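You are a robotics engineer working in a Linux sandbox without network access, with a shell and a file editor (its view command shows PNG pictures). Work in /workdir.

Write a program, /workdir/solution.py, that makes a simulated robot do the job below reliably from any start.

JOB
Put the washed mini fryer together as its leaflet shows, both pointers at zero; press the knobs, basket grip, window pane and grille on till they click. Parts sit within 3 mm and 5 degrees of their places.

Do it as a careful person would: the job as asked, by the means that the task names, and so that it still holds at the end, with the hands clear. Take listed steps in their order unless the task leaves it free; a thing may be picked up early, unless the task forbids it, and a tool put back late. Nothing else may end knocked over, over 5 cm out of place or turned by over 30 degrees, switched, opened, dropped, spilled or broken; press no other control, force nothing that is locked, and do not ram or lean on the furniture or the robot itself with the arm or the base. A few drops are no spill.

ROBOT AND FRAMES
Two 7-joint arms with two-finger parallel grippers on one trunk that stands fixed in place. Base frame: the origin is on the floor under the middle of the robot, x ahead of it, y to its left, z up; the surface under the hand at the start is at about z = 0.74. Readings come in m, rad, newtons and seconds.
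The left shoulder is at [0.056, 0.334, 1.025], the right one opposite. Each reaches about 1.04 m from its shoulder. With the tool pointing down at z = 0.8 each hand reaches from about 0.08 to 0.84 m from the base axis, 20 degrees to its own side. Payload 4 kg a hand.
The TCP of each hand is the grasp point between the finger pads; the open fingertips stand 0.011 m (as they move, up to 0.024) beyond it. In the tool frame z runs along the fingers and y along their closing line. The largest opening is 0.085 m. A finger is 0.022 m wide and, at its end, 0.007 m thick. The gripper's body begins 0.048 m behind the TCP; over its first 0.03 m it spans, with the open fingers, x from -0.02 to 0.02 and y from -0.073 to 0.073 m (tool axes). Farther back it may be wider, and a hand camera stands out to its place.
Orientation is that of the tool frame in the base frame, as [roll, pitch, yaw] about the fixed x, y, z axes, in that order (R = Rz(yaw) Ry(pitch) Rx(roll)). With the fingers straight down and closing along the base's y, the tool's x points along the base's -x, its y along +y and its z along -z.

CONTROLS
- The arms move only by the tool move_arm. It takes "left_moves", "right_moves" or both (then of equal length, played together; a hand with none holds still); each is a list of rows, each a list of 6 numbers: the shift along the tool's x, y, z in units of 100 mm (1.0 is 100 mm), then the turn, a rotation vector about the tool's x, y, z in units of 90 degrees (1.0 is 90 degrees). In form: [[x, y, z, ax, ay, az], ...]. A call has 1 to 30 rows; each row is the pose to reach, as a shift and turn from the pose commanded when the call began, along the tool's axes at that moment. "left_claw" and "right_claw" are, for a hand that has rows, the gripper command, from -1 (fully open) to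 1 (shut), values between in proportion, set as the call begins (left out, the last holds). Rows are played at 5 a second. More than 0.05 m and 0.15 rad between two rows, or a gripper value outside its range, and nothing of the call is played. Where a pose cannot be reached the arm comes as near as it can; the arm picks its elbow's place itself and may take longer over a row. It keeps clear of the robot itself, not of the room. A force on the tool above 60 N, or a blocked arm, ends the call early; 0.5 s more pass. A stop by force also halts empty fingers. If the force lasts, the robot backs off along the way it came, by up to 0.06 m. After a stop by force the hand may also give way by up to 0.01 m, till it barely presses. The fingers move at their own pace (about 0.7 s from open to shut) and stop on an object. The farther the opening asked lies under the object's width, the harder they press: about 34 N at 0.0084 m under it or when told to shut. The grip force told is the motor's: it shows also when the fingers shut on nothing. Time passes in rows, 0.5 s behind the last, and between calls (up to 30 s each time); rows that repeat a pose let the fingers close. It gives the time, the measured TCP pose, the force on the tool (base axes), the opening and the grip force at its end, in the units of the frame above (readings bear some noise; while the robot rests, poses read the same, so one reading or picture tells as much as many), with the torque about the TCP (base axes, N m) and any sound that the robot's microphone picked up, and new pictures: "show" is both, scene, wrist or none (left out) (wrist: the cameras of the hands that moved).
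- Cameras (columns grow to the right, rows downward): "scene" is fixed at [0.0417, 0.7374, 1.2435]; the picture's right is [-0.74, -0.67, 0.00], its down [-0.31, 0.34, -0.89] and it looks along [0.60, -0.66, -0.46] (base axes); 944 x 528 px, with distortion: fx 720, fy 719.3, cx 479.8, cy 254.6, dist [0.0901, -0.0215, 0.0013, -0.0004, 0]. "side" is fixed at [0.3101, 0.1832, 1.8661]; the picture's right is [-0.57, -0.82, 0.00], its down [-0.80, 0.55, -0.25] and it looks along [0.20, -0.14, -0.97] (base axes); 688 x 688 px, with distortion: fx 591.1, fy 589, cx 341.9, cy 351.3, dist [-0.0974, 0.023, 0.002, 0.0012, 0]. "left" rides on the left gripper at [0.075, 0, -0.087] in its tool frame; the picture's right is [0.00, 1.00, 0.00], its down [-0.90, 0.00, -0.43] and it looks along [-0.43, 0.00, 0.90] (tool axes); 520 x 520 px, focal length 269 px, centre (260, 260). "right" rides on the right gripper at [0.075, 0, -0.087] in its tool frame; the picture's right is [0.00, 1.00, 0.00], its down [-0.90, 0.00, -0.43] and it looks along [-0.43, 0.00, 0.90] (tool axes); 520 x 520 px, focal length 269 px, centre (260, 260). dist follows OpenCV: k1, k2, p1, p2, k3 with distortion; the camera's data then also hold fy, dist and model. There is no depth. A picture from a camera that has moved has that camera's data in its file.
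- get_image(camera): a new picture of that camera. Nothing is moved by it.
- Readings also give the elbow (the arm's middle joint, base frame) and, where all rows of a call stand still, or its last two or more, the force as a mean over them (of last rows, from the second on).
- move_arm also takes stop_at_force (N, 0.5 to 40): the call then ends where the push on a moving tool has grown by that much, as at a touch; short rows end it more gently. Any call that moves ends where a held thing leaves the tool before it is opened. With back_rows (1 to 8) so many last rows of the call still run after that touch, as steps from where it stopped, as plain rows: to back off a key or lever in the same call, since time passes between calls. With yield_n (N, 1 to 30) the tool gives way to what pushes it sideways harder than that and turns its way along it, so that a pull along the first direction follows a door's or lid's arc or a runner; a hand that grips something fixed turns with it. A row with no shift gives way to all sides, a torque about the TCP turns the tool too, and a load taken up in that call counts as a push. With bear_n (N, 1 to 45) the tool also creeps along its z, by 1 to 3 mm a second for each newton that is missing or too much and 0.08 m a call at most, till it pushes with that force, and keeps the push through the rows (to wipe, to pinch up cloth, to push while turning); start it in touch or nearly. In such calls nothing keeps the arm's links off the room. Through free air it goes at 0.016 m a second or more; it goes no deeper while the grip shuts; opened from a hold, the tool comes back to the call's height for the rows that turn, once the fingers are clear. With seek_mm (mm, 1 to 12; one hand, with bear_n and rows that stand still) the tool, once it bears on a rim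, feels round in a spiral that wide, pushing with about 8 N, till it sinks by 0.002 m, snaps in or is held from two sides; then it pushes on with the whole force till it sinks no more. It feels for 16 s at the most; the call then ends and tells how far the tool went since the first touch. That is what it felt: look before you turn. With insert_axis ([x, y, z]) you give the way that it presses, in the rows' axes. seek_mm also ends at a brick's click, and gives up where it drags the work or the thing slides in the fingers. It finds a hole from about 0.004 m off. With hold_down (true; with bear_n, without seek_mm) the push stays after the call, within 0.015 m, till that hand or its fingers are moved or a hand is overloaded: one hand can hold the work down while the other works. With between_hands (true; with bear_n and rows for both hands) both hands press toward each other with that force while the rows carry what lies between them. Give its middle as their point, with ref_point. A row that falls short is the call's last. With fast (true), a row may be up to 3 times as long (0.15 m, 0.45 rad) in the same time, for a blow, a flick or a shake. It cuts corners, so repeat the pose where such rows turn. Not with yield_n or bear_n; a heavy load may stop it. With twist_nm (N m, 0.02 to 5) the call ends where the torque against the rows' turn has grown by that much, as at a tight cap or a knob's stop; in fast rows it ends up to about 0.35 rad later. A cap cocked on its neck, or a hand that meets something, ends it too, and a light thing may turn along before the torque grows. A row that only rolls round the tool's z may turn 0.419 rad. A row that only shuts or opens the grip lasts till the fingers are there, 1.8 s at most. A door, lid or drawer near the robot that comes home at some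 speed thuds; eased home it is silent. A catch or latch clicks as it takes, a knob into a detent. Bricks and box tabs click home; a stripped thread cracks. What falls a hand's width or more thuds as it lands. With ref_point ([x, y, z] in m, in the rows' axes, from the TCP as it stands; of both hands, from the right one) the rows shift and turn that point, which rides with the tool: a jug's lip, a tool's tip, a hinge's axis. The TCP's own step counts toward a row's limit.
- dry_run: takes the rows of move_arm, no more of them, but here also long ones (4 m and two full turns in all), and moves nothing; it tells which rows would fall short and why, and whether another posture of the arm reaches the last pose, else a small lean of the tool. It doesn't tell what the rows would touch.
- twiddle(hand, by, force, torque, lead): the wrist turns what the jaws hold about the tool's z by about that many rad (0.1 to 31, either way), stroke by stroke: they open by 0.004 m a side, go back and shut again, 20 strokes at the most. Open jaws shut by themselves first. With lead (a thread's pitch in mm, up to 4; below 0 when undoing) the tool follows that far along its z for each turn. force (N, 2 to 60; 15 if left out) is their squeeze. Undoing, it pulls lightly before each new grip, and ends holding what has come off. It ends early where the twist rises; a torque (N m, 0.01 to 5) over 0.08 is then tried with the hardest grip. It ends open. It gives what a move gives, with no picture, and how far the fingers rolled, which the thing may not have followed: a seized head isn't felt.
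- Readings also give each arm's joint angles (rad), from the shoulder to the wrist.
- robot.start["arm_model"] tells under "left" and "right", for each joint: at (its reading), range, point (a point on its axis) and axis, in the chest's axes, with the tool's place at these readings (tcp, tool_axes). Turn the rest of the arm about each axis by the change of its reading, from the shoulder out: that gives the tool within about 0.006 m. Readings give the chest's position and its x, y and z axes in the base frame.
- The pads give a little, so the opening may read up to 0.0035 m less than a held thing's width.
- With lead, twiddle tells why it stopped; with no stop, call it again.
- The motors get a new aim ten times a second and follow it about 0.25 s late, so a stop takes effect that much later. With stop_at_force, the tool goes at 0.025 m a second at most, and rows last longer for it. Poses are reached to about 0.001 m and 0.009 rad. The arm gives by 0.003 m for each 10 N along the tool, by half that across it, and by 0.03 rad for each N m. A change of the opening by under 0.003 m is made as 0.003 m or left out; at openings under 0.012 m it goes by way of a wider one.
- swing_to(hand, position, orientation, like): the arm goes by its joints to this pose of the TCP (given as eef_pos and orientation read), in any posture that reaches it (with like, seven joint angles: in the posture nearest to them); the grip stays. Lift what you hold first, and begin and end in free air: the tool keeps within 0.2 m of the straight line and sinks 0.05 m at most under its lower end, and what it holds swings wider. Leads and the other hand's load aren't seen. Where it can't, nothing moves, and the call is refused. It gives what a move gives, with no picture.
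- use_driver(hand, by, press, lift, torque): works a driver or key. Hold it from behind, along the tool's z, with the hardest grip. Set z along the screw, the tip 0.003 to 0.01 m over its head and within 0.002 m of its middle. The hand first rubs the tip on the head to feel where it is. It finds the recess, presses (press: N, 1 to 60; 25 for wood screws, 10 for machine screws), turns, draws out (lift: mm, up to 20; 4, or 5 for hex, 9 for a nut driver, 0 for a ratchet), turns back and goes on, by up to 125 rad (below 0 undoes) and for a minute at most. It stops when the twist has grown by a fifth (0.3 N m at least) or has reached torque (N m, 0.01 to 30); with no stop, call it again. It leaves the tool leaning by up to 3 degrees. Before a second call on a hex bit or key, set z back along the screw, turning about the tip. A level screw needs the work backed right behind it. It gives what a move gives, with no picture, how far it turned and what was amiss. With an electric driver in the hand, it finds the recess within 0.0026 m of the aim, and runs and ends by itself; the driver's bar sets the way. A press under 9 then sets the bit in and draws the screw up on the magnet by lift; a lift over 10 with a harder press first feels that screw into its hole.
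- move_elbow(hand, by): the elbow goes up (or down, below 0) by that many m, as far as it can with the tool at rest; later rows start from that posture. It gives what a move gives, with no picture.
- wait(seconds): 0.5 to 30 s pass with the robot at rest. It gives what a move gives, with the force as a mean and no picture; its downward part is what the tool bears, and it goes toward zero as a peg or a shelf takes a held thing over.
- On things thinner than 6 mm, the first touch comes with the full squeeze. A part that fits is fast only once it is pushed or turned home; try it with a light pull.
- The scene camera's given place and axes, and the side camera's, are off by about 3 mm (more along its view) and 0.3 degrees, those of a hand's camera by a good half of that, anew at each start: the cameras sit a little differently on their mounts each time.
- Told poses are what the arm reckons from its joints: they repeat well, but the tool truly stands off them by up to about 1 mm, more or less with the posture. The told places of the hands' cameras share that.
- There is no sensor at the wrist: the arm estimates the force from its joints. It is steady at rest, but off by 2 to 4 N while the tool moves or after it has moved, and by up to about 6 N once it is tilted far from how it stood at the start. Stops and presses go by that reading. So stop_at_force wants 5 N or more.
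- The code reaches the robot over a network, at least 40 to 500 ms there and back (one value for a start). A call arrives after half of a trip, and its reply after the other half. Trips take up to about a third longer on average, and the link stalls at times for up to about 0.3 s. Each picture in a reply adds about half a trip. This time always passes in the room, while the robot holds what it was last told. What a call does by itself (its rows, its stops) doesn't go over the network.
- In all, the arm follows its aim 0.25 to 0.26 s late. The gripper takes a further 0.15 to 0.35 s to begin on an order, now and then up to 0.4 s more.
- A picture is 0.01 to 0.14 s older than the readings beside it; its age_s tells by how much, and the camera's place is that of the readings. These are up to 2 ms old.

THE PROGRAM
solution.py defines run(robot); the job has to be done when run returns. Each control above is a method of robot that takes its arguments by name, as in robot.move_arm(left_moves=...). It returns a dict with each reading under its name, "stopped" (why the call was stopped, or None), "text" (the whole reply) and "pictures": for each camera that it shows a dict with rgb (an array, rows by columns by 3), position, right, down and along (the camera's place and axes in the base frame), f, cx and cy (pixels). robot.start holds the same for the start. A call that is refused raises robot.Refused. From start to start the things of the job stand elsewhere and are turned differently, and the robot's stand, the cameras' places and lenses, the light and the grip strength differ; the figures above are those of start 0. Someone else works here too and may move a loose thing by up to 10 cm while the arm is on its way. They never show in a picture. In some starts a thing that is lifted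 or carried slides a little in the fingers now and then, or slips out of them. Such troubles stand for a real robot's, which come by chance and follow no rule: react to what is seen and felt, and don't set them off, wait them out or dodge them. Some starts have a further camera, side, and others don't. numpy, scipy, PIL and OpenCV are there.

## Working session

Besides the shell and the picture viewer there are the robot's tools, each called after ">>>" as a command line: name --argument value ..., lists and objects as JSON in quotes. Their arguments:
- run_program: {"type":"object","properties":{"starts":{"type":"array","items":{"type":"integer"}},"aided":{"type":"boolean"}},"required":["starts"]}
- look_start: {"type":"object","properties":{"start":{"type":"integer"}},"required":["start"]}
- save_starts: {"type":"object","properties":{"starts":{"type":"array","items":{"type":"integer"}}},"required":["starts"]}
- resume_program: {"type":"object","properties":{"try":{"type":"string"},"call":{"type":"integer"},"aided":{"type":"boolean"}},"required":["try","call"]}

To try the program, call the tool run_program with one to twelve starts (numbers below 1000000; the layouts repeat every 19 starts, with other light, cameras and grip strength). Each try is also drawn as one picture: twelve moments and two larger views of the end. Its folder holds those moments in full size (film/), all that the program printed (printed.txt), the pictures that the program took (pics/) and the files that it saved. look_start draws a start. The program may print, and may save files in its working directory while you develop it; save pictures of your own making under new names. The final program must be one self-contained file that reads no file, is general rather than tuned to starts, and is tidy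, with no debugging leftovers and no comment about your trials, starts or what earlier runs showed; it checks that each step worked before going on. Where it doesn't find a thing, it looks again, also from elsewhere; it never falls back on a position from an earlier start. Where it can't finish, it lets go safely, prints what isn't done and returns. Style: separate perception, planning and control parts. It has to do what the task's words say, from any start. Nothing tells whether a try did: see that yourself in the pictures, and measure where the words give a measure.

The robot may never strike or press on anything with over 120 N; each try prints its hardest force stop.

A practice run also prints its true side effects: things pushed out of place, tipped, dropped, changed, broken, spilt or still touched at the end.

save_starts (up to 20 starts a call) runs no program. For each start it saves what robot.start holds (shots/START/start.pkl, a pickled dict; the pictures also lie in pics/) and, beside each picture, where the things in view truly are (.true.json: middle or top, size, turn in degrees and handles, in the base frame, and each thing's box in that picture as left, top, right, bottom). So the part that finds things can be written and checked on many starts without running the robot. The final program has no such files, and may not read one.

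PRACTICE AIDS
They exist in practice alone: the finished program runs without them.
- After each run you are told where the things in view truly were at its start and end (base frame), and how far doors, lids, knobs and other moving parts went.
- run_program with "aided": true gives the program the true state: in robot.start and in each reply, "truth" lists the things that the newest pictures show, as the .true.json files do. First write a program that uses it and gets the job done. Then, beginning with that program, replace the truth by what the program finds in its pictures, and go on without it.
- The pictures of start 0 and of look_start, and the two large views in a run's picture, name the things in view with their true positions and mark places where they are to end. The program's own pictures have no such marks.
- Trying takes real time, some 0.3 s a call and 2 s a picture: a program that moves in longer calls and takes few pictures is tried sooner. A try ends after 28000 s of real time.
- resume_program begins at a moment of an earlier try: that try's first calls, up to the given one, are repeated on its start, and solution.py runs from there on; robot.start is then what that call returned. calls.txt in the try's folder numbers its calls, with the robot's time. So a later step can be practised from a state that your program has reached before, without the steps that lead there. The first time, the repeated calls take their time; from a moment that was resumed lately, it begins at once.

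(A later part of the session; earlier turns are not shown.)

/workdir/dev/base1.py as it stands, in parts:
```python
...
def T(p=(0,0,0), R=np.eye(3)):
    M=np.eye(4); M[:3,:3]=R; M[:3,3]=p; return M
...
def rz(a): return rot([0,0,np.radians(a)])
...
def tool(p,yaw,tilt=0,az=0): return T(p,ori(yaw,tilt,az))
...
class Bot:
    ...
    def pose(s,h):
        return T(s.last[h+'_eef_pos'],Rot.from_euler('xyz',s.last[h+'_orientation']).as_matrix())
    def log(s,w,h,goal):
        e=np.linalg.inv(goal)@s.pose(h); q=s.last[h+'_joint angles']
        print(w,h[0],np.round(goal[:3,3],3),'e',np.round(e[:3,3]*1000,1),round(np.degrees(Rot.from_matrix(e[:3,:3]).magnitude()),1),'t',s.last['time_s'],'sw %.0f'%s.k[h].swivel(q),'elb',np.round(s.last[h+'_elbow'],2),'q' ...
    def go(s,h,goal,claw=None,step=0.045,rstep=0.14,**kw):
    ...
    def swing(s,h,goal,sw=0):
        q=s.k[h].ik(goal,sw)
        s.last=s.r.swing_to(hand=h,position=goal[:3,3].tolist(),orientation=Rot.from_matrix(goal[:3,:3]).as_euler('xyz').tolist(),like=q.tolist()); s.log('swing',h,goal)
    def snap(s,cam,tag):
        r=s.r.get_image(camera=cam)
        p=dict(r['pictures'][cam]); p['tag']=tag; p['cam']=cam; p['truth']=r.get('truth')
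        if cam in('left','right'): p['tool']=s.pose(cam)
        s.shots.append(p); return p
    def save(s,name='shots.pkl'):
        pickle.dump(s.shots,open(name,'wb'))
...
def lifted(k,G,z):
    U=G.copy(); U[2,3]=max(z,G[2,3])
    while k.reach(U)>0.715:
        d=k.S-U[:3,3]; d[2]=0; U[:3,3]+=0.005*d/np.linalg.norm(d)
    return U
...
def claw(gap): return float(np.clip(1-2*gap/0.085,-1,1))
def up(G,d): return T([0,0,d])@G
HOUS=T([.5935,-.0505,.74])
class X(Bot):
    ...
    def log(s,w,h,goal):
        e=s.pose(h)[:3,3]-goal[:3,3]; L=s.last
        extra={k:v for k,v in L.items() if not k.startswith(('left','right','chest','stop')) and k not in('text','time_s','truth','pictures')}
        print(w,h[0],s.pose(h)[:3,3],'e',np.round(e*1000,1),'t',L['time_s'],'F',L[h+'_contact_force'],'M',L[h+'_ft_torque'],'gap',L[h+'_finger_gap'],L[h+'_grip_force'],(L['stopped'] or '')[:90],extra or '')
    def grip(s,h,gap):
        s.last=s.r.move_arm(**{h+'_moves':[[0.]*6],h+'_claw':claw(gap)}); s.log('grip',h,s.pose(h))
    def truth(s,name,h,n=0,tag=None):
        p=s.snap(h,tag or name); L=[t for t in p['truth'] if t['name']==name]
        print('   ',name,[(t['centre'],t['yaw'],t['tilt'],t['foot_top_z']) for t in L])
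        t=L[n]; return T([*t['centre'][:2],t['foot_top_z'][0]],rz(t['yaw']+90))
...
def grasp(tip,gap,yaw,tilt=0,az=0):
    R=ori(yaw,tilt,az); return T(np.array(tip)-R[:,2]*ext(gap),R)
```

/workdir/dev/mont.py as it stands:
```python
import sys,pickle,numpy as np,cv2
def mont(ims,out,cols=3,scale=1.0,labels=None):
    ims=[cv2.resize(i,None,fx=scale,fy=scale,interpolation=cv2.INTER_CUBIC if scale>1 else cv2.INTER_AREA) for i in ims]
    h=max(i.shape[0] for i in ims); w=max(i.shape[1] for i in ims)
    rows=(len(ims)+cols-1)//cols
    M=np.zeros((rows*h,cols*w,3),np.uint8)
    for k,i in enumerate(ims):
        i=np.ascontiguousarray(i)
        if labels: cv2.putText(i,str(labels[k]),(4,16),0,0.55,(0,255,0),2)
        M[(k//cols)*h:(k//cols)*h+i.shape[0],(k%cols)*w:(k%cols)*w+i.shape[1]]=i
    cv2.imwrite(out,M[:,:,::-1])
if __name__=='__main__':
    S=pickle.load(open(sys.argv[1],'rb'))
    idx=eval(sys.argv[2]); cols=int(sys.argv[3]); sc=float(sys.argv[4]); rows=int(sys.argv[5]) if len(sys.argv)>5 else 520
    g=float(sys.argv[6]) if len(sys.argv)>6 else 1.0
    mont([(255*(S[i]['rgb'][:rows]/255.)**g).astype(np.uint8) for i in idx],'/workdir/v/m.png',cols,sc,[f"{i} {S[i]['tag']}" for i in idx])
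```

View /workdir/v/m.png

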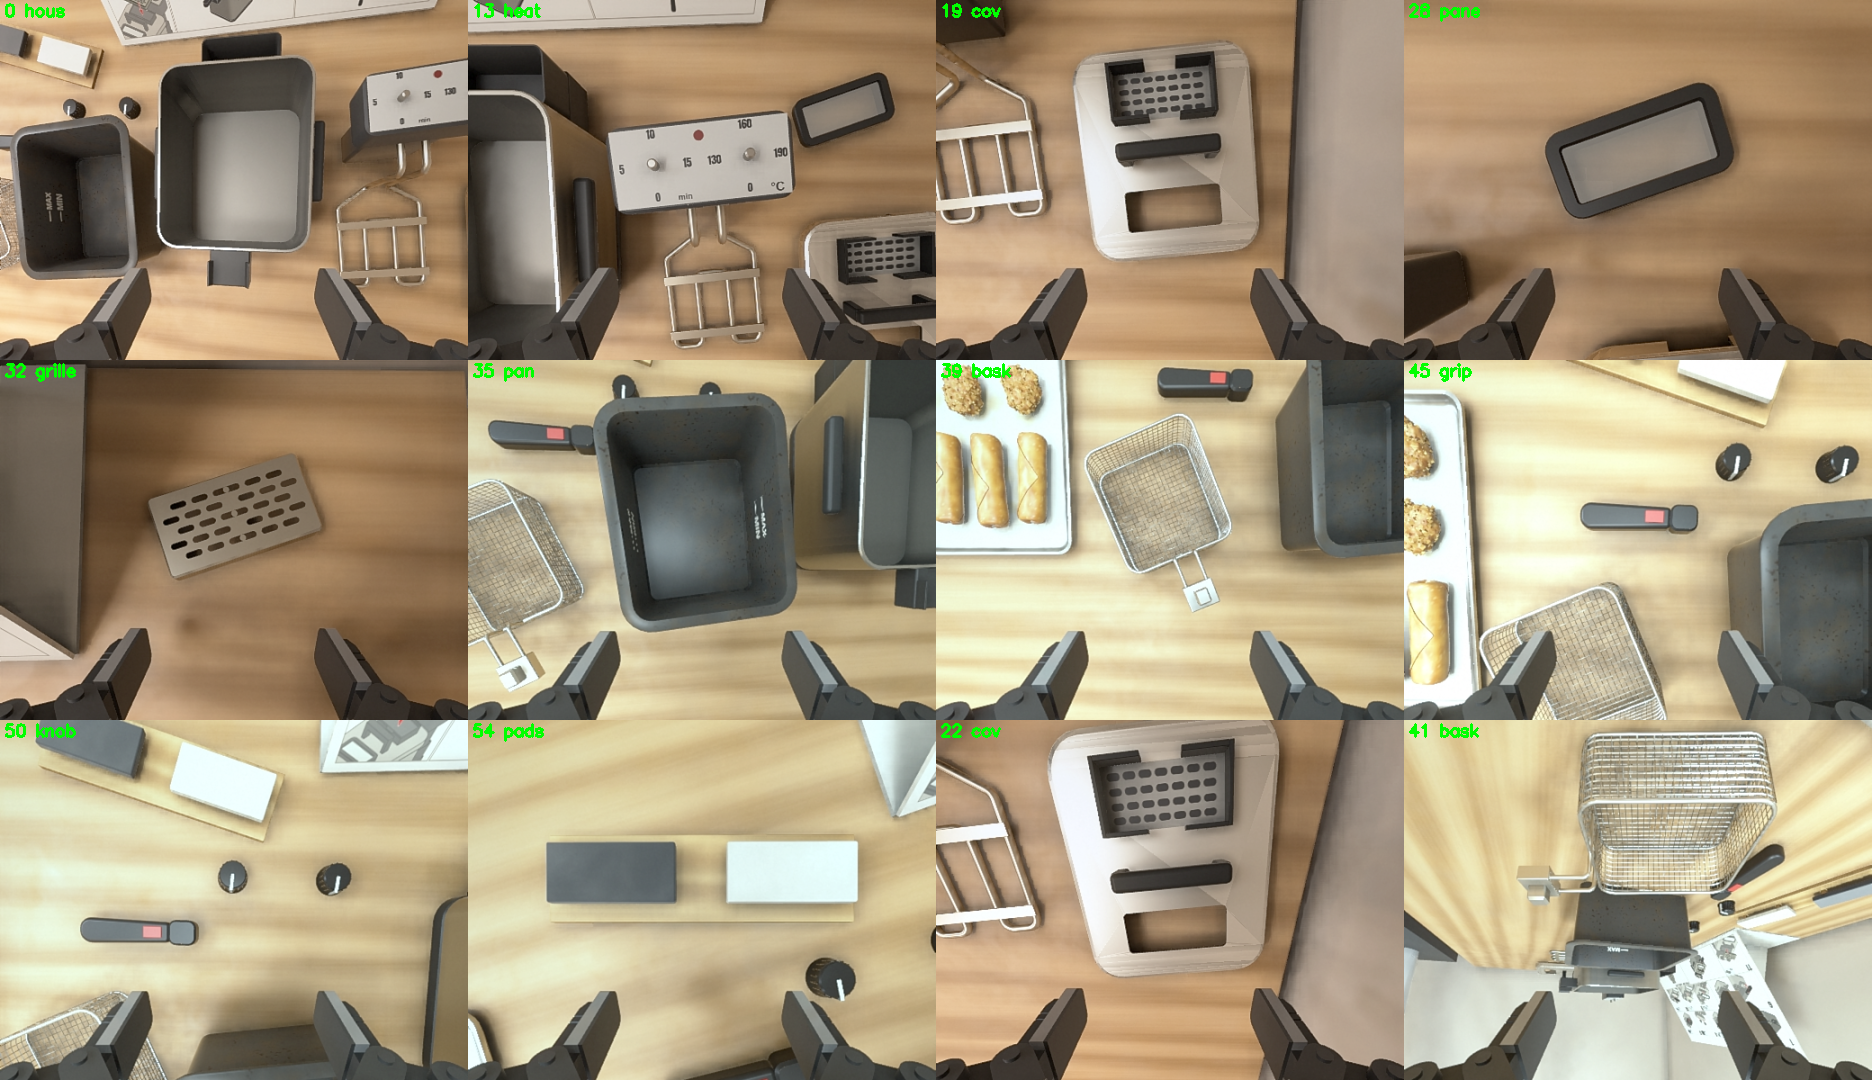

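```bash
cd /workdir; tail -5 runs/006_start0/calls.txt; cat > dev/e5.py <<'E'
def press(b,h,n,ax,seek=None,rows=5):
    kw={h+'_moves':[[0.]*6]*rows,'bear_n':n,'insert_axis':[float(x) for x in b.pose(h)[:3,:3].T@np.array(ax,float)]}
    if seek: kw['seek_mm']=seek
    b.last=b.r.move_arm(**kw); b.log('press',h,b.pose(h)); print('      ',[l for l in b.last['text'].split('\n') if not l.startswith(('left','right','chest','time'))])
def near(b,name,h,p):
    pic=b.snap(h,name); L=[t for t in pic['truth'] if t['name']==name]
    t=min(L,key=lambda t:np.linalg.norm(np.array(t['centre'][:2])-p[:2])); print('   ',name,t['centre'],t['yaw'],t['tilt'],t['foot_top_z'])
    return T([*t['centre'][:2],t['foot_top_z'][0]],rz(t['yaw']+90))
def run(robot):
    b=X(robot); L,R='left','right'
    b.go(R,tool([0.5,-0.15,1.08],-90)); H=b.truth('heating unit',R); b.go(R,tool([0.45,-0.35,1.05],-90))
    g=grasp([0,0,0.0062],0.025,180,22,0)
    for p,y,off in(([.699,.125],-0.028,0),([.701,.217],0.028,0.002)):
        P=T([*p,.74]); b.grip(L,0.045); b.go(L,up(P@g,0.25)); b.go(L,up(P@g,0.06))
        P=near(b,'pointer knob',L,np.array(p))@T([.001,0,0]); b.go(L,up(P@g,0.03)); b.go(L,P@g,stop_at_force=10); b.grip(L,0)
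        b.go(L,up(P@g,0.22)); G=H@T([0.082+off,y,0.129])
        b.go(L,up(G@g,0.03)); b.go(L,up(G@g,0.015)); near(b,'pointer knob',L,G[:3,3]); b.snap('scene','k')
        b.go(L,up(G@g,-0.003),stop_at_force=6,step=0.005); near(b,'pointer knob',L,G[:3,3])
        press(b,L,20,[0,0,-1],seek=4); near(b,'pointer knob',L,G[:3,3])
        b.grip(L,0.04); b.go(L,up(b.pose(L),0.06)); near(b,'pointer knob',L,G[:3,3]); b.truth('heating unit',L)
    b.save()
E
cat dev/base1.py dev/e5.py > solution.py
```

```text
39 72.0 s move_arm
40 73.1 s move_arm
41 73.3 s get_image
42 73.6 s get_image
43 76.1 s move_arm
```

>>> resume_program --try "006_start0" --call 43 --aided true

```text
start 0: the program ran to its end; ended at 159 s after 43 calls; force stops 0; side effects: none; picture: runs/007_start0/film.png
truly, at the start (base frame, m): enamel oil pan middle [0.553, 0.147, 0.786], turned -85.0 degrees; heating unit middle [0.556, -0.228, 0.809], turned -84.0 degrees; small mesh basket middle [0.493, 0.341, 0.786], turned -68.0 degrees; mini fryer cover middle [0.509, -0.413, 0.767], turned -84.0 degrees; grease filter pad middle [0.776, 0.225, 0.756], turned -108.0 degrees; charcoal filter pad middle [0.81, 0.335, 0.756], turned -108.0 degrees; pointer knob middle [0.701, 0.217, 0.748], turned -96.0 degrees; pointer knob middle [0.699, 0.125, 0.748], turned -97.0 degrees; basket grip middle [0.651, 0.302, 0.749], turned 178.0 degrees; window pane middle [0.713, -0.368, 0.746], turned -71.0 degrees; vent grille middle [0.89, -0.376, 0.746], turned -71.0 degrees; mini fryer housing middle [0.603, -0.05, 0.803], turned -90.0 degrees; golden spring roll middle [0.546, 0.495, 0.755], turned -3.0 degrees; golden spring roll middle [0.543, 0.543, 0.755], turned 2.0 degrees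; small nugget middle [0.641, 0.503, 0.754], turned 4.0 degrees
truly, at the end (base frame, m): enamel oil pan middle [0.594, -0.051, 0.817], turned -90.0 degrees; heating unit middle [0.635, -0.05, 0.848], turned -90.0 degrees; small mesh basket middle [0.493, 0.341, 0.786], turned -68.0 degrees; mini fryer cover middle [0.509, -0.413, 0.767], turned -84.0 degrees; grease filter pad middle [0.776, 0.225, 0.756], turned -108.0 degrees; charcoal filter pad middle [0.81, 0.335, 0.756], turned -108.0 degrees; pointer knob middle [0.718, -0.021, 0.918], turned -90.0 degrees; pointer knob middle [0.718, -0.078, 0.918], turned -85.0 degrees; basket grip middle [0.651, 0.302, 0.749], turned 178.0 degrees; window pane middle [0.713, -0.368, 0.746], turned -71.0 degrees; vent grille middle [0.89, -0.376, 0.746], turned -71.0 degrees; mini fryer housing middle [0.603, -0.05, 0.803], turned -90.0 degrees; mini fryer leaflet middle [0.894, -0.069, 0.873], turned -88.0 degrees; drying board middle [0.793, 0.28, 0.746], turned -108.0 degrees
 knob [0.717, -0.083, 0.918] -90.0 1 [0.909, 0.927]
grip l [ 0.7096 -0.081   0.9382] e [0. 0. 0.] t 119.4 F [1.3, 0.3, 0.2] M [-0.02, 0.38, -0.35] gap 0.0404 0.1  
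go l [ 0.7082 -0.0845  0.9905] e [-1.4 -3.5 -7.7] t 120.5 F [1.3, -1.1, 0.0] M [-0.03, 0.25, -0.04] gap 0.0404 0.0  
    pointer knob [0.718, -0.078, 0.918] -85.0 0 [0.909, 0.926]
    heating unit [([0.636, -0.049, 0.848], -91.0, 0, [0.78, 0.917])]
grip l [ 0.708  -0.0844  0.9909] e [0. 0. 0.] t 122.0 F [-0.8, 0.5, 0.1] M [-0.24, 0.0, -0.18] gap 0.0456 0.1  
go l [0.6919 0.217  1.0197] e [0.  0.  0.9] t 124.2 F [-0.6, 0.4, -0.1] M [0.14, -0.1, -0.3] gap 0.0456 0.0  
go l [0.6924 0.2167 0.8285] e [ 0.5 -0.3 -0.3] t 126.0 F [1.3, -0.4, 2.1] M [0.06, 0.44, -0.09] gap 0.0456 0.1  
    pointer knob [0.701, 0.217, 0.748] -96.0 0 [0.74, 0.757]
go l [0.693  0.2184 0.7989] e [0.1 0.6 0.1] t 127.3 F [0.7, -1.3, 2.3] M [0.18, 0.4, -0.02] gap 0.0456 0.1  
go l [0.6925 0.2177 0.7688] e [-0.4 -0.1  0. ] t 129.2 F [1.9, 2.1, 1.5] M [-0.08, 0.74, -0.16] gap 0.0456 0.1  
grip l [0.6928 0.2177 0.7691] e [0. 0. 0.] t 131.0 F [1.1, -0.8, 2.1] M [0.34, 0.51, -0.12] gap 0.0256 33.8  
go l [0.6923 0.2171 0.9883] e [-0.6 -0.7 -0.5] t 132.6 F [1.4, 1.9, -0.3] M [-0.12, 0.44, -0.24] gap 0.0256 34.7  
go l [ 0.7109 -0.0212  0.9677] e [ 1.  -0.2 -0.1] t 134.5 F [0.7, -0.8, 1.6] M [0.18, 0.33, -0.16] gap 0.0256 33.8  
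go l [ 0.71   -0.0209  0.9527] e [ 0.1  0.1 -0.1] t 135.4 F [1.6, 0.8, -0.6] M [0.2, 0.5, -0.08] gap 0.0256 33.2  
    pointer knob [0.718, -0.021, 0.932] -90.0 0 [0.924, 0.941]
go l [ 0.7101 -0.0212  0.9385] e [ 0.2 -0.2  3.7] t 137.9 F [0.3, -0.1, 1.3] M [-0.02, 0.22, -0.08] gap 0.0256 33.9 stopped in row 4 (left hand): the force on the tool changed by as much as was asked; the c 
    pointer knob [0.718, -0.021, 0.918] -90.0 0 [0.909, 0.927]
press l [ 0.7101 -0.0213  0.9383] e [0. 0. 0.] t 155.5 F [-0.7, -1.7, 8.6] M [0.2, 0.25, -0.12] gap 0.0256 34.1  {'the left tool went since the first touch': [0.0, -0.0002, 0.0]}
       ['the left tool went since the first touch: [0.0, -0.0002, 0.0]']
    pointer knob [0.718, -0.021, 0.918] -90.0 0 [0.909, 0.926]
grip l [ 0.7098 -0.0213  0.9383] e [0. 0. 0.] t 157.5 F [-1.5, -0.3, -1.3] M [0.18, -0.17, -0.12] gap 0.0404 0.0  
go l [ 0.7099 -0.0193  0.9893] e [ 0.1  2.  -9. ] t 158.6 F [-0.9, -1.7, 0.7] M [0.46, 0.19, -0.09] gap 0.0404 0.1  
    pointer knob [0.718, -0.021, 0.918] -90.0 0 [0.909, 0.926]
    heating unit [([0.635, -0.05, 0.848], -90.0, 0, [0.78, 0.917])]
```

```bash
cd /workdir; cut -c1-330 runs/007_start0/printed.txt | head -30; python3 - <<'E'
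import pickle
S=pickle.load(open('/workdir/runs/007_start0/shots.pkl','rb')); print([(i,s['cam'],s['tag']) for i,s in enumerate(S)])
E
python3 dev/mont.py runs/007_start0/shots.pkl "[1,2,4,5,6,9,11,12,13]" 3 1.1 520 0.8
```

```text
go r [ 0.5008 -0.1507  1.0793] e [ 0.8 -0.7 -0.7] t 78.3 F [0.0, -0.2, 0.2] M [0.0, -0.03, -0.2] gap 0.0756 0.1  
    heating unit [([0.635, -0.049, 0.848], -90.0, 0, [0.78, 0.917])]
go r [ 0.4516 -0.3483  1.0499] e [ 1.6  1.7 -0.1] t 81.0 F [0.0, -0.7, 1.5] M [-0.02, -0.05, 0.1] gap 0.0756 0.1  
grip l [0.5007 0.2998 1.0503] e [0. 0. 0.] t 82.3 F [-0.6, 0.1, 1.0] M [-0.06, -0.02, -0.28] gap 0.0452 0.1  
go l [0.69   0.1252 1.019 ] e [0.1 0.2 0.2] t 85.0 F [0.9, -1.0, 0.8] M [0.17, 0.36, -0.13] gap 0.0452 0.0  
go l [0.689  0.125  0.8281] e [-0.9  0.  -0.7] t 86.8 F [-0.3, 0.3, 0.1] M [0.1, -0.05, -0.18] gap 0.0452 0.1  
    pointer knob [0.699, 0.125, 0.748] -97.0 0 [0.74, 0.757]
go l [0.6912 0.1255 0.7993] e [ 0.3 -0.5  0.5] t 88.6 F [2.0, 0.8, 1.4] M [-0.03, 0.39, -0.32] gap 0.0452 0.1  
go l [0.6915 0.1254 0.7687] e [ 0.6 -0.6 -0.1] t 90.5 F [-0.5, -2.2, 0.9] M [0.45, 0.0, -0.18] gap 0.0452 0.1  
grip l [0.6916 0.1253 0.769 ] e [0. 0. 0.] t 92.3 F [-0.5, -2.1, 0.9] M [0.45, 0.0, -0.18] gap 0.0256 33.7  
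go l [0.6906 0.1265 0.9878] e [-0.3  0.5 -1. ] t 94.0 F [0.3, -0.5, 0.0] M [0.28, 0.22, -0.02] gap 0.0256 33.5  
go l [ 0.7077 -0.0777  0.9692] e [-0.2 -0.7  1.4] t 95.8 F [0.3, -0.6, 0.3] M [0.18, 0.09, -0.36] gap 0.0256 33.5  
go l [ 0.7087 -0.0765  0.9529] e [0.8 0.5 0.1] t 96.8 F [0.3, 1.1, -0.6] M [0.0, 0.03, -0.22] gap 0.0256 33.2  
    pointer knob [0.716, -0.077, 0.932] -90.0 1 [0.923, 0.941]
go l [ 0.709  -0.0772  0.944 ] e [ 1.1 -0.2  9.2] t 98.9 F [1.1, -1.3, 0.2] M [0.27, 0.33, -0.1] gap 0.0256 33.9 stopped in row 4 (left hand): the force on the tool changed by as much as was asked; the c 
    pointer knob [0.716, -0.077, 0.924] -90.0 0 [0.915, 0.932]
press l [ 0.7094 -0.0829  0.9384] e [0. 0. 0.] t 117.0 F [2.6, 1.4, 9.5] M [0.29, 0.42, -0.17] gap 0.0256 34.1  {'the left tool went since the first touch': [0.0004, -0.0057, 0.0003]}
       ['the left tool went since the first touch: [0.0004, -0.0057, 0.0003]']
    pointer knob [0.717, -0.083, 0.918] -90.0 1 [0.909, 0.927]
grip l [ 0.7096 -0.081   0.9382] e [0. 0. 0.] t 119.4 F [1.3, 0.3, 0.2] M [-0.02, 0.38, -0.35] gap 0.0404 0.1  
go l [ 0.7082 -0.0845  0.9905] e [-1.4 -3.5 -7.7] t 120.5 F [1.3, -1.1, 0.0] M [-0.03, 0.25, -0.04] gap 0.0404 0.0  
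    pointer knob [0.718, -0.078, 0.918] -85.0 0 [0.909, 0.926]
    heating unit [([0.636, -0.049, 0.848], -91.0, 0, [0.78, 0.917])]
grip l [ 0.708  -0.0844  0.9909] e [0. 0. 0.] t 122.0 F [-0.8, 0.5, 0.1] M [-0.24, 0.0, -0.18] gap 0.0456 0.1  
go l [0.6919 0.217  1.0197] e [0.  0.  0.9] t 124.2 F [-0.6, 0.4, -0.1] M [0.14, -0.1, -0.3] gap 0.0456 0.0  
go l [0.6924 0.2167 0.8285] e [ 0.5 -0.3 -0.3] t 126.0 F [1.3, -0.4, 2.1] M [0.06, 0.44, -0.09] gap 0.0456 0.1  
    pointer knob [0.701, 0.217, 0.748] -96.0 0 [0.74, 0.757]
go l [0.693  0.2184 0.7989] e [0.1 0.6 0.1] t 127.3 F [0.7, -1.3, 2.3] M [0.18, 0.4, -0.02] gap 0.0456 0.1  
go l [0.6925 0.2177 0.7688] e [-0.4 -0.1  0. ] t 129.2 F [1.9, 2.1, 1.5] M [-0.08, 0.74, -0.16] gap 0.0456 0.1  
grip l [0.6928 0.2177 0.7691] e [0. 0. 0.] t 131.0 F [1.1, -0.8, 2.1] M [0.34, 0.51, -0.12] gap 0.0256 33.8  
[(0, 'right', 'heating unit'), (1, 'left', 'pointer knob'), (2, 'left', 'pointer knob'), (3, 'scene', 'k'), (4, 'left', 'pointer knob'), (5, 'left', 'pointer knob'), (6, 'left', 'pointer knob'), (7, 'left', 'heating unit'), (8, 'left', 'pointer knob'), (9, 'left', 'pointer knob'), (10, 'scene', 'k'), (11, 'left', 'pointer knob'), (12, 'left', 'pointer knob'), (13, 'left', 'pointer knob'), (14, 'left', 'heating unit')]
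```

View /workdir/v/m.png

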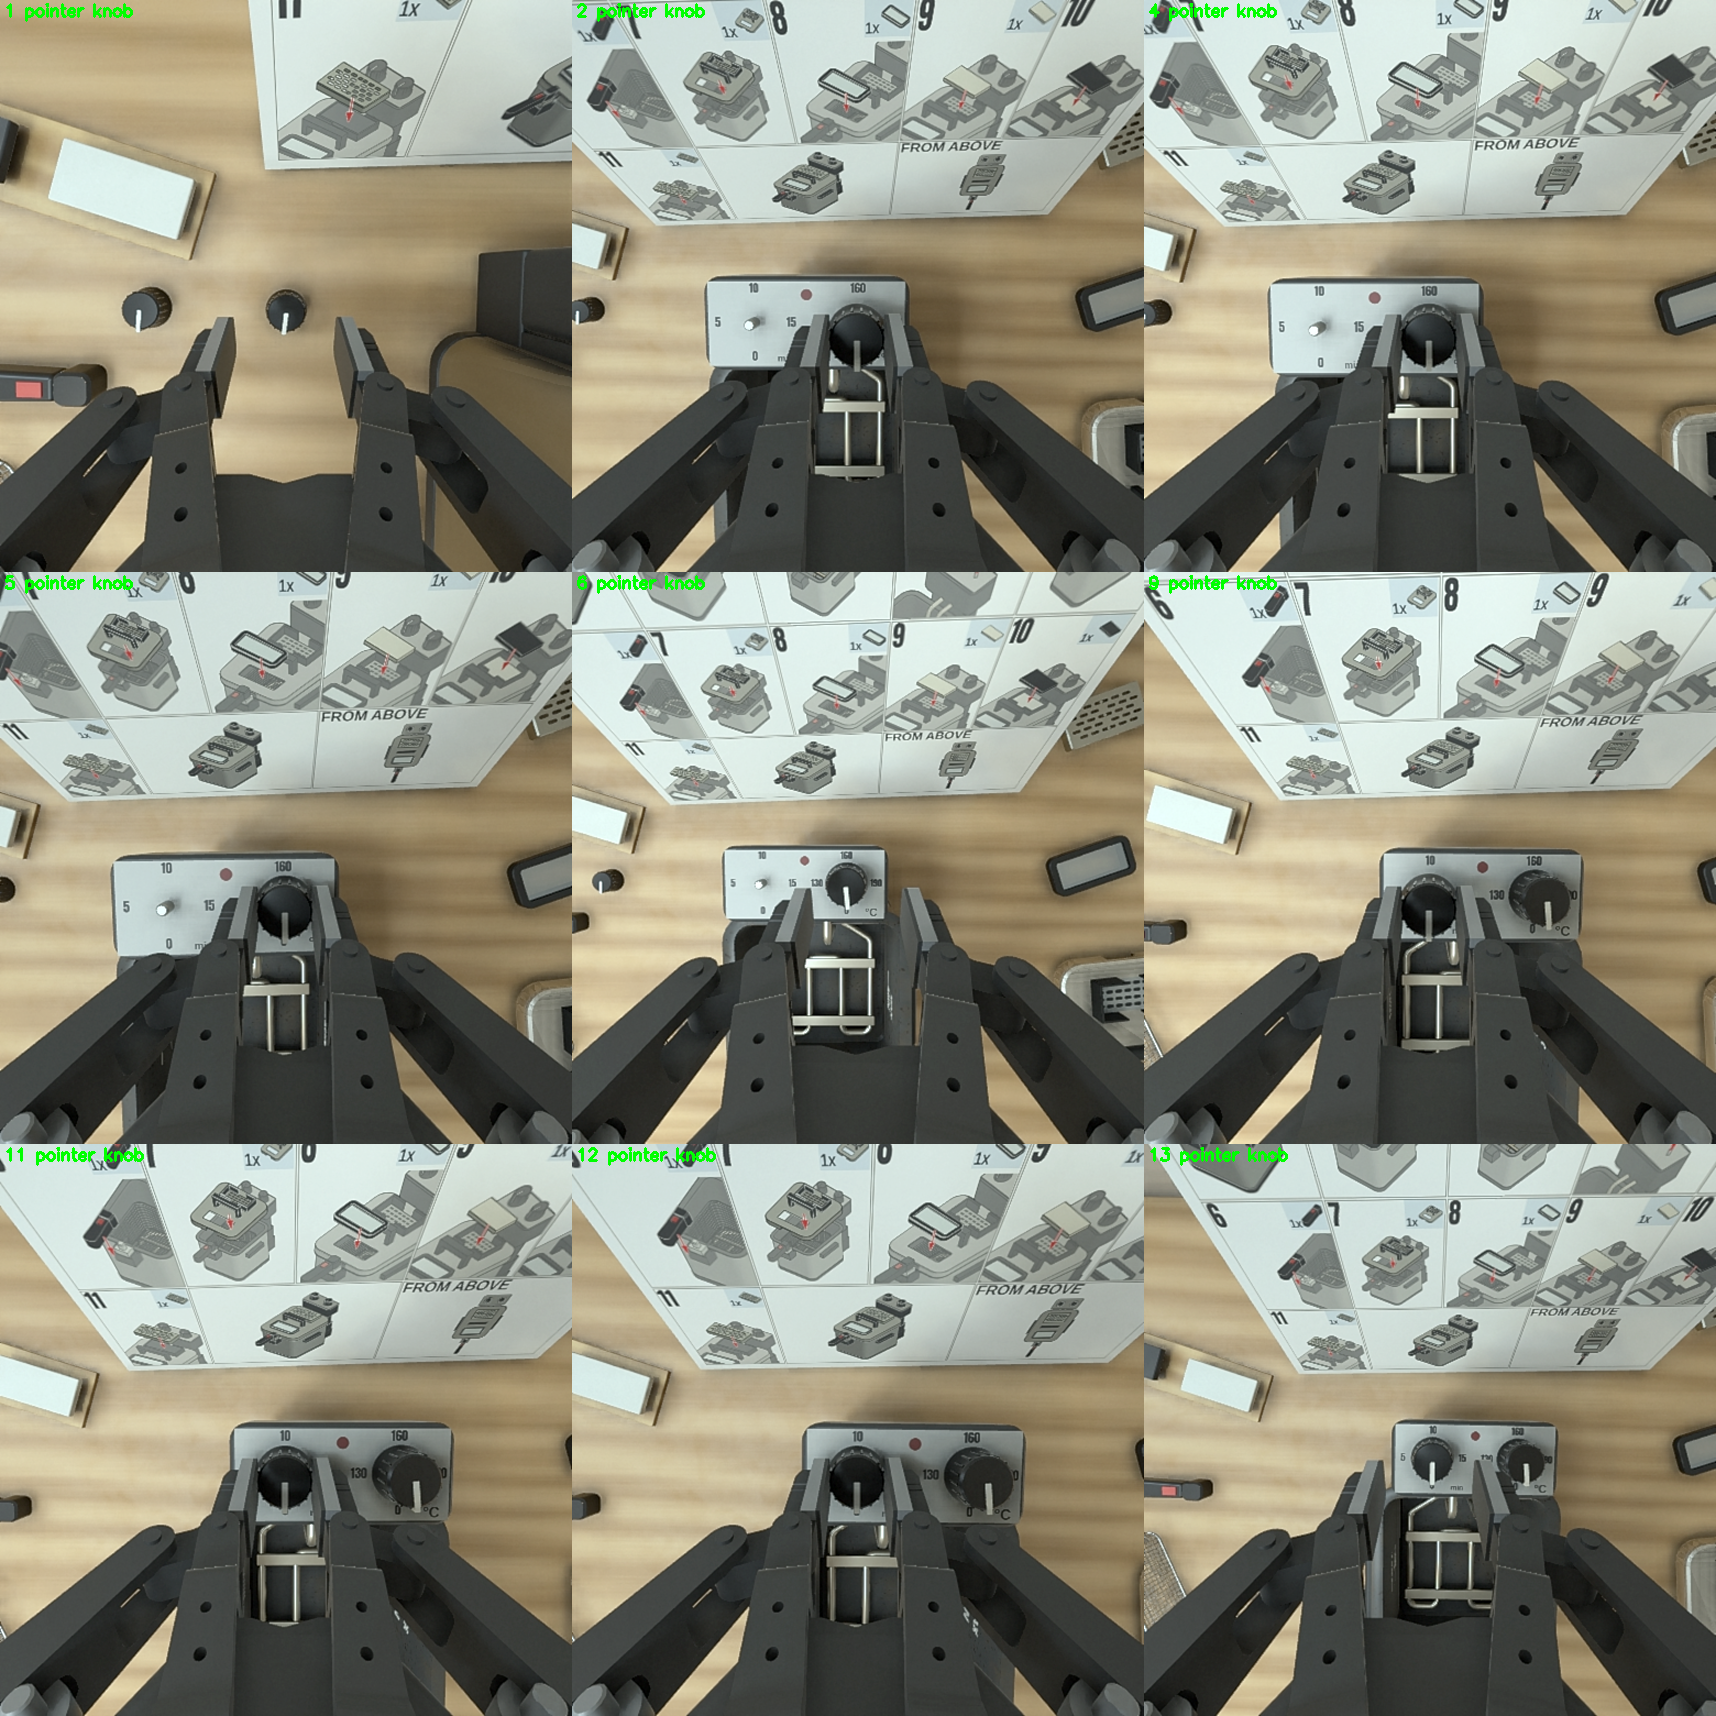

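```bash
cd /workdir; cat runs/007_start0/calls.txt | tail -48 | tr '\n' ';'; echo; cut -c1-200 runs/006_start0/printed.txt | sed -n '18,60p'
```

```text
39 72.0 s move_arm;40 73.1 s move_arm;41 73.3 s get_image;42 73.6 s get_image;43 76.1 s move_arm;44 78.3 s move_arm;45 78.5 s get_image;46 81.0 s move_arm;47 82.3 s move_arm;48 85.0 s move_arm;49 86.8 s move_arm;50 86.9 s get_image;51 88.6 s move_arm;52 90.5 s move_arm;53 92.3 s move_arm;54 94.0 s move_arm;55 95.8 s move_arm;56 96.8 s move_arm;57 96.9 s get_image;58 97.2 s get_image;59 98.9 s move_arm;60 99.1 s get_image;61 117.0 s move_arm;62 117.2 s get_image;63 119.4 s move_arm;64 120.5 s move_arm;65 120.6 s get_image;66 120.9 s get_image;67 122.0 s move_arm;68 124.2 s move_arm;69 126.0 s move_arm;70 126.2 s get_image;71 127.3 s move_arm;72 129.2 s move_arm;73 131.0 s move_arm;74 132.6 s move_arm;75 134.5 s move_arm;76 135.4 s move_arm;77 135.6 s get_image;78 135.8 s get_image;79 137.9 s move_arm;80 138.1 s get_image;81 155.5 s move_arm;82 155.7 s get_image;83 157.5 s move_arm;84 158.6 s move_arm;85 158.7 s get_image;86 159.0 s get_image;
    enamel oil pan [([0.592, -0.052, 0.933], -90.0, 2, [0.883, 0.982])]
both l [0.5909 0.0228 0.8665] e [ 1.7 -0.2  5.1] t 35.8 F [1.6, -0.9, 1.7] M [-0.33, 0.24, 0.04] gap 0.012 34.6 stopped in row 13 (left hand): the force on the tool changed by as much as was asked; th
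both r [ 0.5856 -0.124   0.8666] e [0.6 0.  6.3] t 35.8 F [-1.7, -1.0, 0.8] M [0.63, -0.07, -0.04] gap 0.0112 34.0 stopped in row 13 (left hand): the force on the tool changed by as much as was asked;
    enamel oil pan [([0.595, -0.051, 0.819], -90.0, 1, [0.771, 0.867])]
both l [0.5905 0.0227 0.8665] e [-0.4 -0.1  0. ] t 37.5 F [0.1, 1.1, 0.6] M [-0.28, 0.08, -0.21] gap 0.0352 0.1  
both r [ 0.5871 -0.1253  0.8666] e [ 1.5 -1.3  0. ] t 37.5 F [1.7, -1.3, 0.4] M [0.06, 0.2, -0.19] gap 0.0356 0.1  
both l [0.5906 0.0233 0.9464] e [ 0.1  0.6 -0.1] t 38.8 F [-2.0, -0.7, -0.5] M [0.09, -0.26, -0.07] gap 0.0352 0.0  
both r [ 0.5867 -0.1252  0.9462] e [-0.4  0.1 -0.4] t 38.8 F [-0.5, -1.2, 0.0] M [0.12, -0.02, -0.13] gap 0.0356 0.0  
    enamel oil pan [([0.594, -0.051, 0.817], -90.0, 0, [0.771, 0.863])]
    mini fryer housing [([0.603, -0.05, 0.803], -90.0, 0, [0.74, 0.867])]
go l [0.5    0.3005 1.0509] e [0.  0.5 0.9] t 41.5 F [0.3, -0.1, -0.8] M [-0.03, 0.03, -0.05] gap 0.0352 0.0  
    heating unit [([0.556, -0.228, 0.809], -84.0, 0, [0.74, 0.877])]
grip r [ 0.5868 -0.1251  0.9459] e [0. 0. 0.] t 43.3 F [0.9, -0.8, 2.0] M [0.12, 0.21, -0.15] gap 0.0756 0.0  
go r [ 0.5866 -0.1252  1.0004] e [-0.2 -0.1  0.4] t 44.4 F [-0.3, -2.5, 2.7] M [0.25, 0.19, 0.0] gap 0.0756 0.0  
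swing r [ 0.6384 -0.2295  1.    ] e [-0.2 -0.3  0. ] t 52.0 F [0.0, -0.3, -0.5] M [-0.13, -0.1, -0.15] gap 0.0756 0.1  
go r [ 0.6389 -0.2285  0.9206] e [0.3 0.7 0.1] t 53.0 F [-0.1, -1.0, 1.8] M [-0.3, -0.31, -0.22] gap 0.0756 0.0  
    heating unit [([0.556, -0.228, 0.809], -84.0, 0, [0.74, 0.877])]
go r [ 0.639  -0.2297  0.905 ] e [ 0.4 -0.5 -0.5] t 54.2 F [-0.7, -1.8, 0.7] M [-0.14, -0.25, -0.21] gap 0.0756 0.0  
go r [ 0.6383 -0.2286  0.9061] e [-0.3  0.6  0.6] t 55.1 F [0.5, -2.3, 1.1] M [-0.09, -0.11, -0.14] gap 0.0756 0.1  
go r [ 0.6385 -0.2297  0.8598] e [-0.1 -0.5 -0.7] t 57.6 F [-0.2, -0.8, 1.0] M [-0.27, -0.25, -0.29] gap 0.0756 0.1  
grip r [ 0.6384 -0.2298  0.8606] e [0. 0. 0.] t 59.5 F [-0.2, -0.4, 3.9] M [-0.28, -0.11, -0.31] gap 0.052 33.9  
go r [ 0.6392 -0.2285  1.0052] e [ 0.6  0.7 -0.3] t 61.8 F [-0.5, -0.9, -2.7] M [-0.16, -0.4, -0.23] gap 0.052 33.5  
go r [ 0.7154 -0.0608  1.005 ] e [-0.1 -0.5 -0.5] t 64.5 F [0.4, -1.4, -1.2] M [-0.32, -0.19, -0.23] gap 0.052 34.5  
    heating unit [([0.634, -0.05, 0.953], -90.0, 0, [0.884, 1.022])]
go r [ 0.7163 -0.06    0.9004] e [ 0.8  0.3 23.9] t 70.5 F [-0.6, -0.3, -0.3] M [-0.17, -0.4, -0.19] gap 0.052 34.0 stopped in row 12 (right hand): the force on the tool changed by as much as was aske
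    heating unit [([0.635, -0.049, 0.848], -90.0, 0, [0.78, 0.917])]
grip r [ 0.7155 -0.0602  0.9004] e [0. 0. 0.] t 72.0 F [1.0, -1.0, 0.3] M [0.12, -0.07, -0.03] gap 0.0756 0.0  
go r [ 0.7154 -0.0607  0.9601] e [-0.1 -0.5 -0.3] t 73.1 F [0.6, 0.2, 0.5] M [-0.4, -0.08, -0.14] gap 0.0756 0.1  
    heating unit [([0.635, -0.049, 0.848], -90.0, 0, [0.78, 0.917])]
go r [ 0.501  -0.3007  1.051 ] e [ 1.  -0.7  1. ] t 76.1 F [1.1, -1.8, 1.1] M [0.12, 0.15, -0.17] gap 0.0756 0.0  
```

```bash
cd /workdir; cat >> dev/base1.py <<'E'

def press(b,h,n,ax=(0,0,-1),seek=None,rows=5):
    kw={h+'_moves':[[0.]*6]*rows,'bear_n':n,'insert_axis':[float(x) for x in b.pose(h)[:3,:3].T@np.array(ax,float)]}
    if seek: kw['seek_mm']=seek
    b.last=b.r.move_arm(**kw); b.log('press%g'%n,h,b.pose(h))
def near(b,name,h,p=None,cam=None):
    pic=b.snap(cam or h,name); L=[t for t in pic['truth'] if t['name']==name]
    if not L: print('   ',name,'not seen'); return None
    t=min(L,key=lambda t:np.linalg.norm(np.array(t['centre'][:2])-p[:2])) if p is not None else L[0]; print('   ',name,t['centre'],t['yaw'],t['tilt'],t['foot_top_z'])
    return T([*t['centre'][:2],t['foot_top_z'][0]],rz(t['yaw']+90))
E
cat > dev/e6.py <<'E'
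def run(robot):
    b=X(robot); L,R='left','right'
    for n in(9,12,16,20,26):
        press(b,L,n)
        if 'click' in b.last['text']: print(b.last['text']); break
    near(b,'pointer knob',L,np.array([.718,-.021]))
    G=b.pose(L); b.go(L,up(G,0.006),stop_at_force=6); near(b,'pointer knob',L,np.array([.718,-.021])); b.truth('heating unit',L); b.go(L,G)
    b.grip(L,0.04); b.go(L,up(b.pose(L),0.04)); 
    # second knob: shut fingertips
    g=grasp([0.003,0,0.021],0.0,180,22,0); K=T([.7182,-.078,.909]); b.go(L,up(K@g,0.01),claw=1); b.go(L,up(K@g,-0.004),stop_at_force=25); near(b,'pointer knob',L,K[:3,3]); b.go(L,up(K@g,0.03))
    g=grasp([0,0,0.0062],0.025,180,22,0); b.grip(L,0.04); b.go(L,K@g,stop_at_force=8); b.grip(L,0); b.go(L,K@T(R=rz(-5))@g); near(b,'pointer knob',L,K[:3,3]); b.truth('heating unit',L)
    b.grip(L,0.04); b.go(L,up(b.pose(L),0.06)); near(b,'pointer knob',L,K[:3,3])
    # basket
    g=grasp([-0.0775,0,0.0825],0.013,-90); P=T([.493,.341,.74],rz(22))
    b.go(L,lifted(b.k[L],b.pose(L),1.05)); b.go(L,up(P@g,0.2)); P=b.truth('small mesh basket',L); b.go(L,up(P@g,0.03),claw=claw(0.03)); b.snap(L,'b'); b.go(L,P@g,stop_at_force=8); b.grip(L,0)
    b.go(L,up(P@g,0.02)); b.truth('small mesh basket',L); b.go(L,up(P@g,0.145),step=0.02); b.truth('small mesh basket',L); b.snap('scene','b')
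    G=HOUS@T([-0.1145+0.0775,0,0.049]); b.go(L,up(G@g,0.096),step=0.02); b.truth('small mesh basket',L); b.go(L,up(G@g,-0.005),stop_at_force=6,step=0.01); b.truth('small mesh basket',L)
    b.grip(L,0.03); b.go(L,up(b.pose(L),0.06)); B=b.truth('small mesh basket',L)
    # grip
    g=grasp([0.040,0,0.004],0.022,180); P=T([.651,.302,.74],rz(268))
    b.go(L,up(b.pose(L),0.05)); b.swing(L,up(P@g,0.22)); b.go(L,up(P@g,0.08),claw=claw(0.045)); P=b.truth('basket grip',L); b.go(L,up(P@g,0.03)); b.go(L,P@g,stop_at_force=8); b.grip(L,0)
    b.go(L,up(P@g,0.2)); G=B@T([-0.0775-0.040,0,0.081]); b.go(L,up(G@g,0.07)); b.go(L,up(G@g,0.02)); b.truth('basket grip',L); b.snap('scene','g')
    b.go(L,up(G@g,-0.003),stop_at_force=6); b.truth('basket grip',L)
    for n in(9,12,16,20,26):
        press(b,L,n)
        if 'click' in b.last['text']: break
    b.truth('basket grip',L); b.grip(L,0.04); b.go(L,up(b.pose(L),0.08)); b.truth('basket grip',L); b.truth('small mesh basket',L); b.snap('scene','g')
    b.go(L,tool([0.45,0.3,1.05],180))
    b.save()
E
cat dev/base1.py dev/e6.py > solution.py
```

```text
(no output)
```

>>> resume_program --try "007_start0" --call 80 --aided true

```text
start 0: the program ran to its end; ended at 235 s after 70 calls; force stops 0; side effects: none; picture: runs/008_start0/film.png
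truly, at the start (base frame, m): enamel oil pan middle [0.553, 0.147, 0.786], turned -85.0 degrees; heating unit middle [0.556, -0.228, 0.809], turned -84.0 degrees; small mesh basket middle [0.493, 0.341, 0.786], turned -68.0 degrees; mini fryer cover middle [0.509, -0.413, 0.767], turned -84.0 degrees; grease filter pad middle [0.776, 0.225, 0.756], turned -108.0 degrees; charcoal filter pad middle [0.81, 0.335, 0.756], turned -108.0 degrees; pointer knob middle [0.701, 0.217, 0.748], turned -96.0 degrees; pointer knob middle [0.699, 0.125, 0.748], turned -97.0 degrees; basket grip middle [0.651, 0.302, 0.749], turned 178.0 degrees; window pane middle [0.713, -0.368, 0.746], turned -71.0 degrees; vent grille middle [0.89, -0.376, 0.746], turned -71.0 degrees; mini fryer housing middle [0.603, -0.05, 0.803], turned -90.0 degrees; golden spring roll middle [0.546, 0.495, 0.755], turned -3.0 degrees; golden spring roll middle [0.543, 0.543, 0.755], turned 2.0 degrees; small nugget middle [0.641, 0.503, 0.754], turned 4.0 degrees
truly, at the end (base frame, m): enamel oil pan middle [0.594, -0.051, 0.817], turned -90.0 degrees; heating unit middle [0.634, -0.05, 0.847], turned -90.0 degrees; small mesh basket middle [0.557, -0.051, 0.835], turned -90.0 degrees; mini fryer cover middle [0.509, -0.413, 0.767], turned -84.0 degrees; grease filter pad middle [0.776, 0.225, 0.756], turned -108.0 degrees; charcoal filter pad middle [0.81, 0.335, 0.756], turned -108.0 degrees; pointer knob middle [0.715, -0.022, 0.917], turned -90.0 degrees; pointer knob middle [0.714, -0.078, 0.918], turned -91.0 degrees; basket grip middle [0.44, -0.052, 0.881], turned -90.0 degrees; window pane middle [0.713, -0.368, 0.746], turned -71.0 degrees; vent grille middle [0.89, -0.376, 0.746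], turned -71.0 degrees; golden spring roll middle [0.546, 0.495, 0.755], turned -3.0 degrees; golden spring roll middle [0.543, 0.543, 0.755], turned 2.0 degrees; small nugget middle [0.641, 0.503, 0.754], turned 4.0 degrees; golden spring roll middle [0.546, 0.591, 0.755], turned -2.0 degrees; draining tray middle [0.61, 0.567, 0.746], turned -90.0 degrees
, -0.25] gap 0.0304 0.1  
swing l [0.6499 0.2617 0.9886] e [ 0.3 -0.3  0.1] t 205.1 F [1.1, -0.4, 1.9] M [0.05, 0.21, -0.18] gap 0.0304 0.2  
go l [0.6491 0.2619 0.8485] e [-0.5 -0.1  0. ] t 206.6 F [0.2, -0.4, 1.3] M [-0.01, 0.15, -0.02] gap 0.0452 0.2  
    basket grip [([0.651, 0.302, 0.749], 178.0, 0, [0.74, 0.758])]
go l [0.6497 0.2616 0.7983] e [ 0.1 -0.4 -0.2] t 207.9 F [-0.1, 0.0, 2.2] M [0.07, 0.2, -0.23] gap 0.0452 0.1  
go l [0.6491 0.2625 0.7687] e [-0.5  0.5  0.2] t 209.8 F [1.1, 0.6, 2.6] M [0.03, 0.17, -0.06] gap 0.0452 0.0  
grip l [0.6494 0.2622 0.7685] e [0. 0. 0.] t 211.6 F [-0.4, -1.1, 1.8] M [0.26, 0.0, -0.14] gap 0.0228 33.7  
go l [0.6481 0.2618 0.9689] e [-1.5 -0.2  0.4] t 213.3 F [-0.5, 1.2, 0.6] M [-0.17, 0.08, -0.15] gap 0.0228 34.2  
go l [ 0.4823 -0.0517  0.9645] e [ 2.8 -0.7 -2. ] t 216.4 F [0.7, 1.0, -1.1] M [-0.28, 0.22, -0.07] gap 0.0228 33.4  
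go l [ 0.4785 -0.0513  0.916 ] e [-1.  -0.3 -0.5] t 217.4 F [0.1, 0.0, 1.5] M [-0.03, -0.04, -0.21] gap 0.0228 34.0  
    basket grip [([0.439, -0.052, 0.897], -89.0, 0, [0.888, 0.906])]
go l [ 0.4794 -0.0507  0.9009] e [-0.1  0.3  7.4] t 219.7 F [1.1, -0.3, 1.8] M [0.07, 0.23, -0.25] gap 0.0228 33.5 stopped in row 1 (left hand): the force on the tool changed by as much as was asked; the c 
    basket grip [([0.44, -0.051, 0.882], -89.0, 0, [0.872, 0.891])]
press9 l [ 0.4795 -0.0512  0.9004] e [0. 0. 0.] t 221.6 F [-0.5, 0.8, 8.9] M [0.13, 0.24, -0.24] gap 0.0228 34.1  
press12 l [ 0.4795 -0.0515  0.9004] e [0. 0. 0.] t 223.2 F [-1.2, 1.7, 12.2] M [0.15, 0.28, -0.25] gap 0.0228 33.9  
press16 l [ 0.4795 -0.0515  0.9002] e [0. 0. 0.] t 224.9 F [-1.1, 1.4, 16.5] M [0.15, 0.24, -0.25] gap 0.0228 33.8  
press20 l [ 0.4796 -0.0512  0.8993] e [0. 0. 0.] t 226.6 F [-1.9, 3.8, 18.9] M [0.0, 0.45, -0.24] gap 0.0228 33.8  {'heard': 'snap'}
press26 l [ 0.4798 -0.0514  0.8992] e [0. 0. 0.] t 228.3 F [-5.6, 3.7, 27.1] M [0.28, 0.01, -0.22] gap 0.0228 33.7  
    basket grip [([0.441, -0.052, 0.88], -90.0, 0, [0.871, 0.889])]
grip l [ 0.4795 -0.0512  0.8993] e [0. 0. 0.] t 230.7 F [-0.1, 1.0, -1.0] M [-0.12, 0.07, -0.19] gap 0.04 0.0  
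go l [ 0.48   -0.051   0.9636] e [  0.5   0.2 -15.7] t 231.8 F [0.6, 0.9, 0.0] M [0.11, 0.19, -0.06] gap 0.04 0.0  
    basket grip [([0.44, -0.052, 0.881], -90.0, 1, [0.871, 0.891])]
    small mesh basket [([0.557, -0.051, 0.835], -90.0, 1, [0.787, 0.883])]
go l [0.4491 0.3003 1.0502] e [-0.9  0.3  0.2] t 235.2 F [1.0, 0.3, 0.0] M [0.09, 0.11, -0.21] gap 0.04 0.1
```

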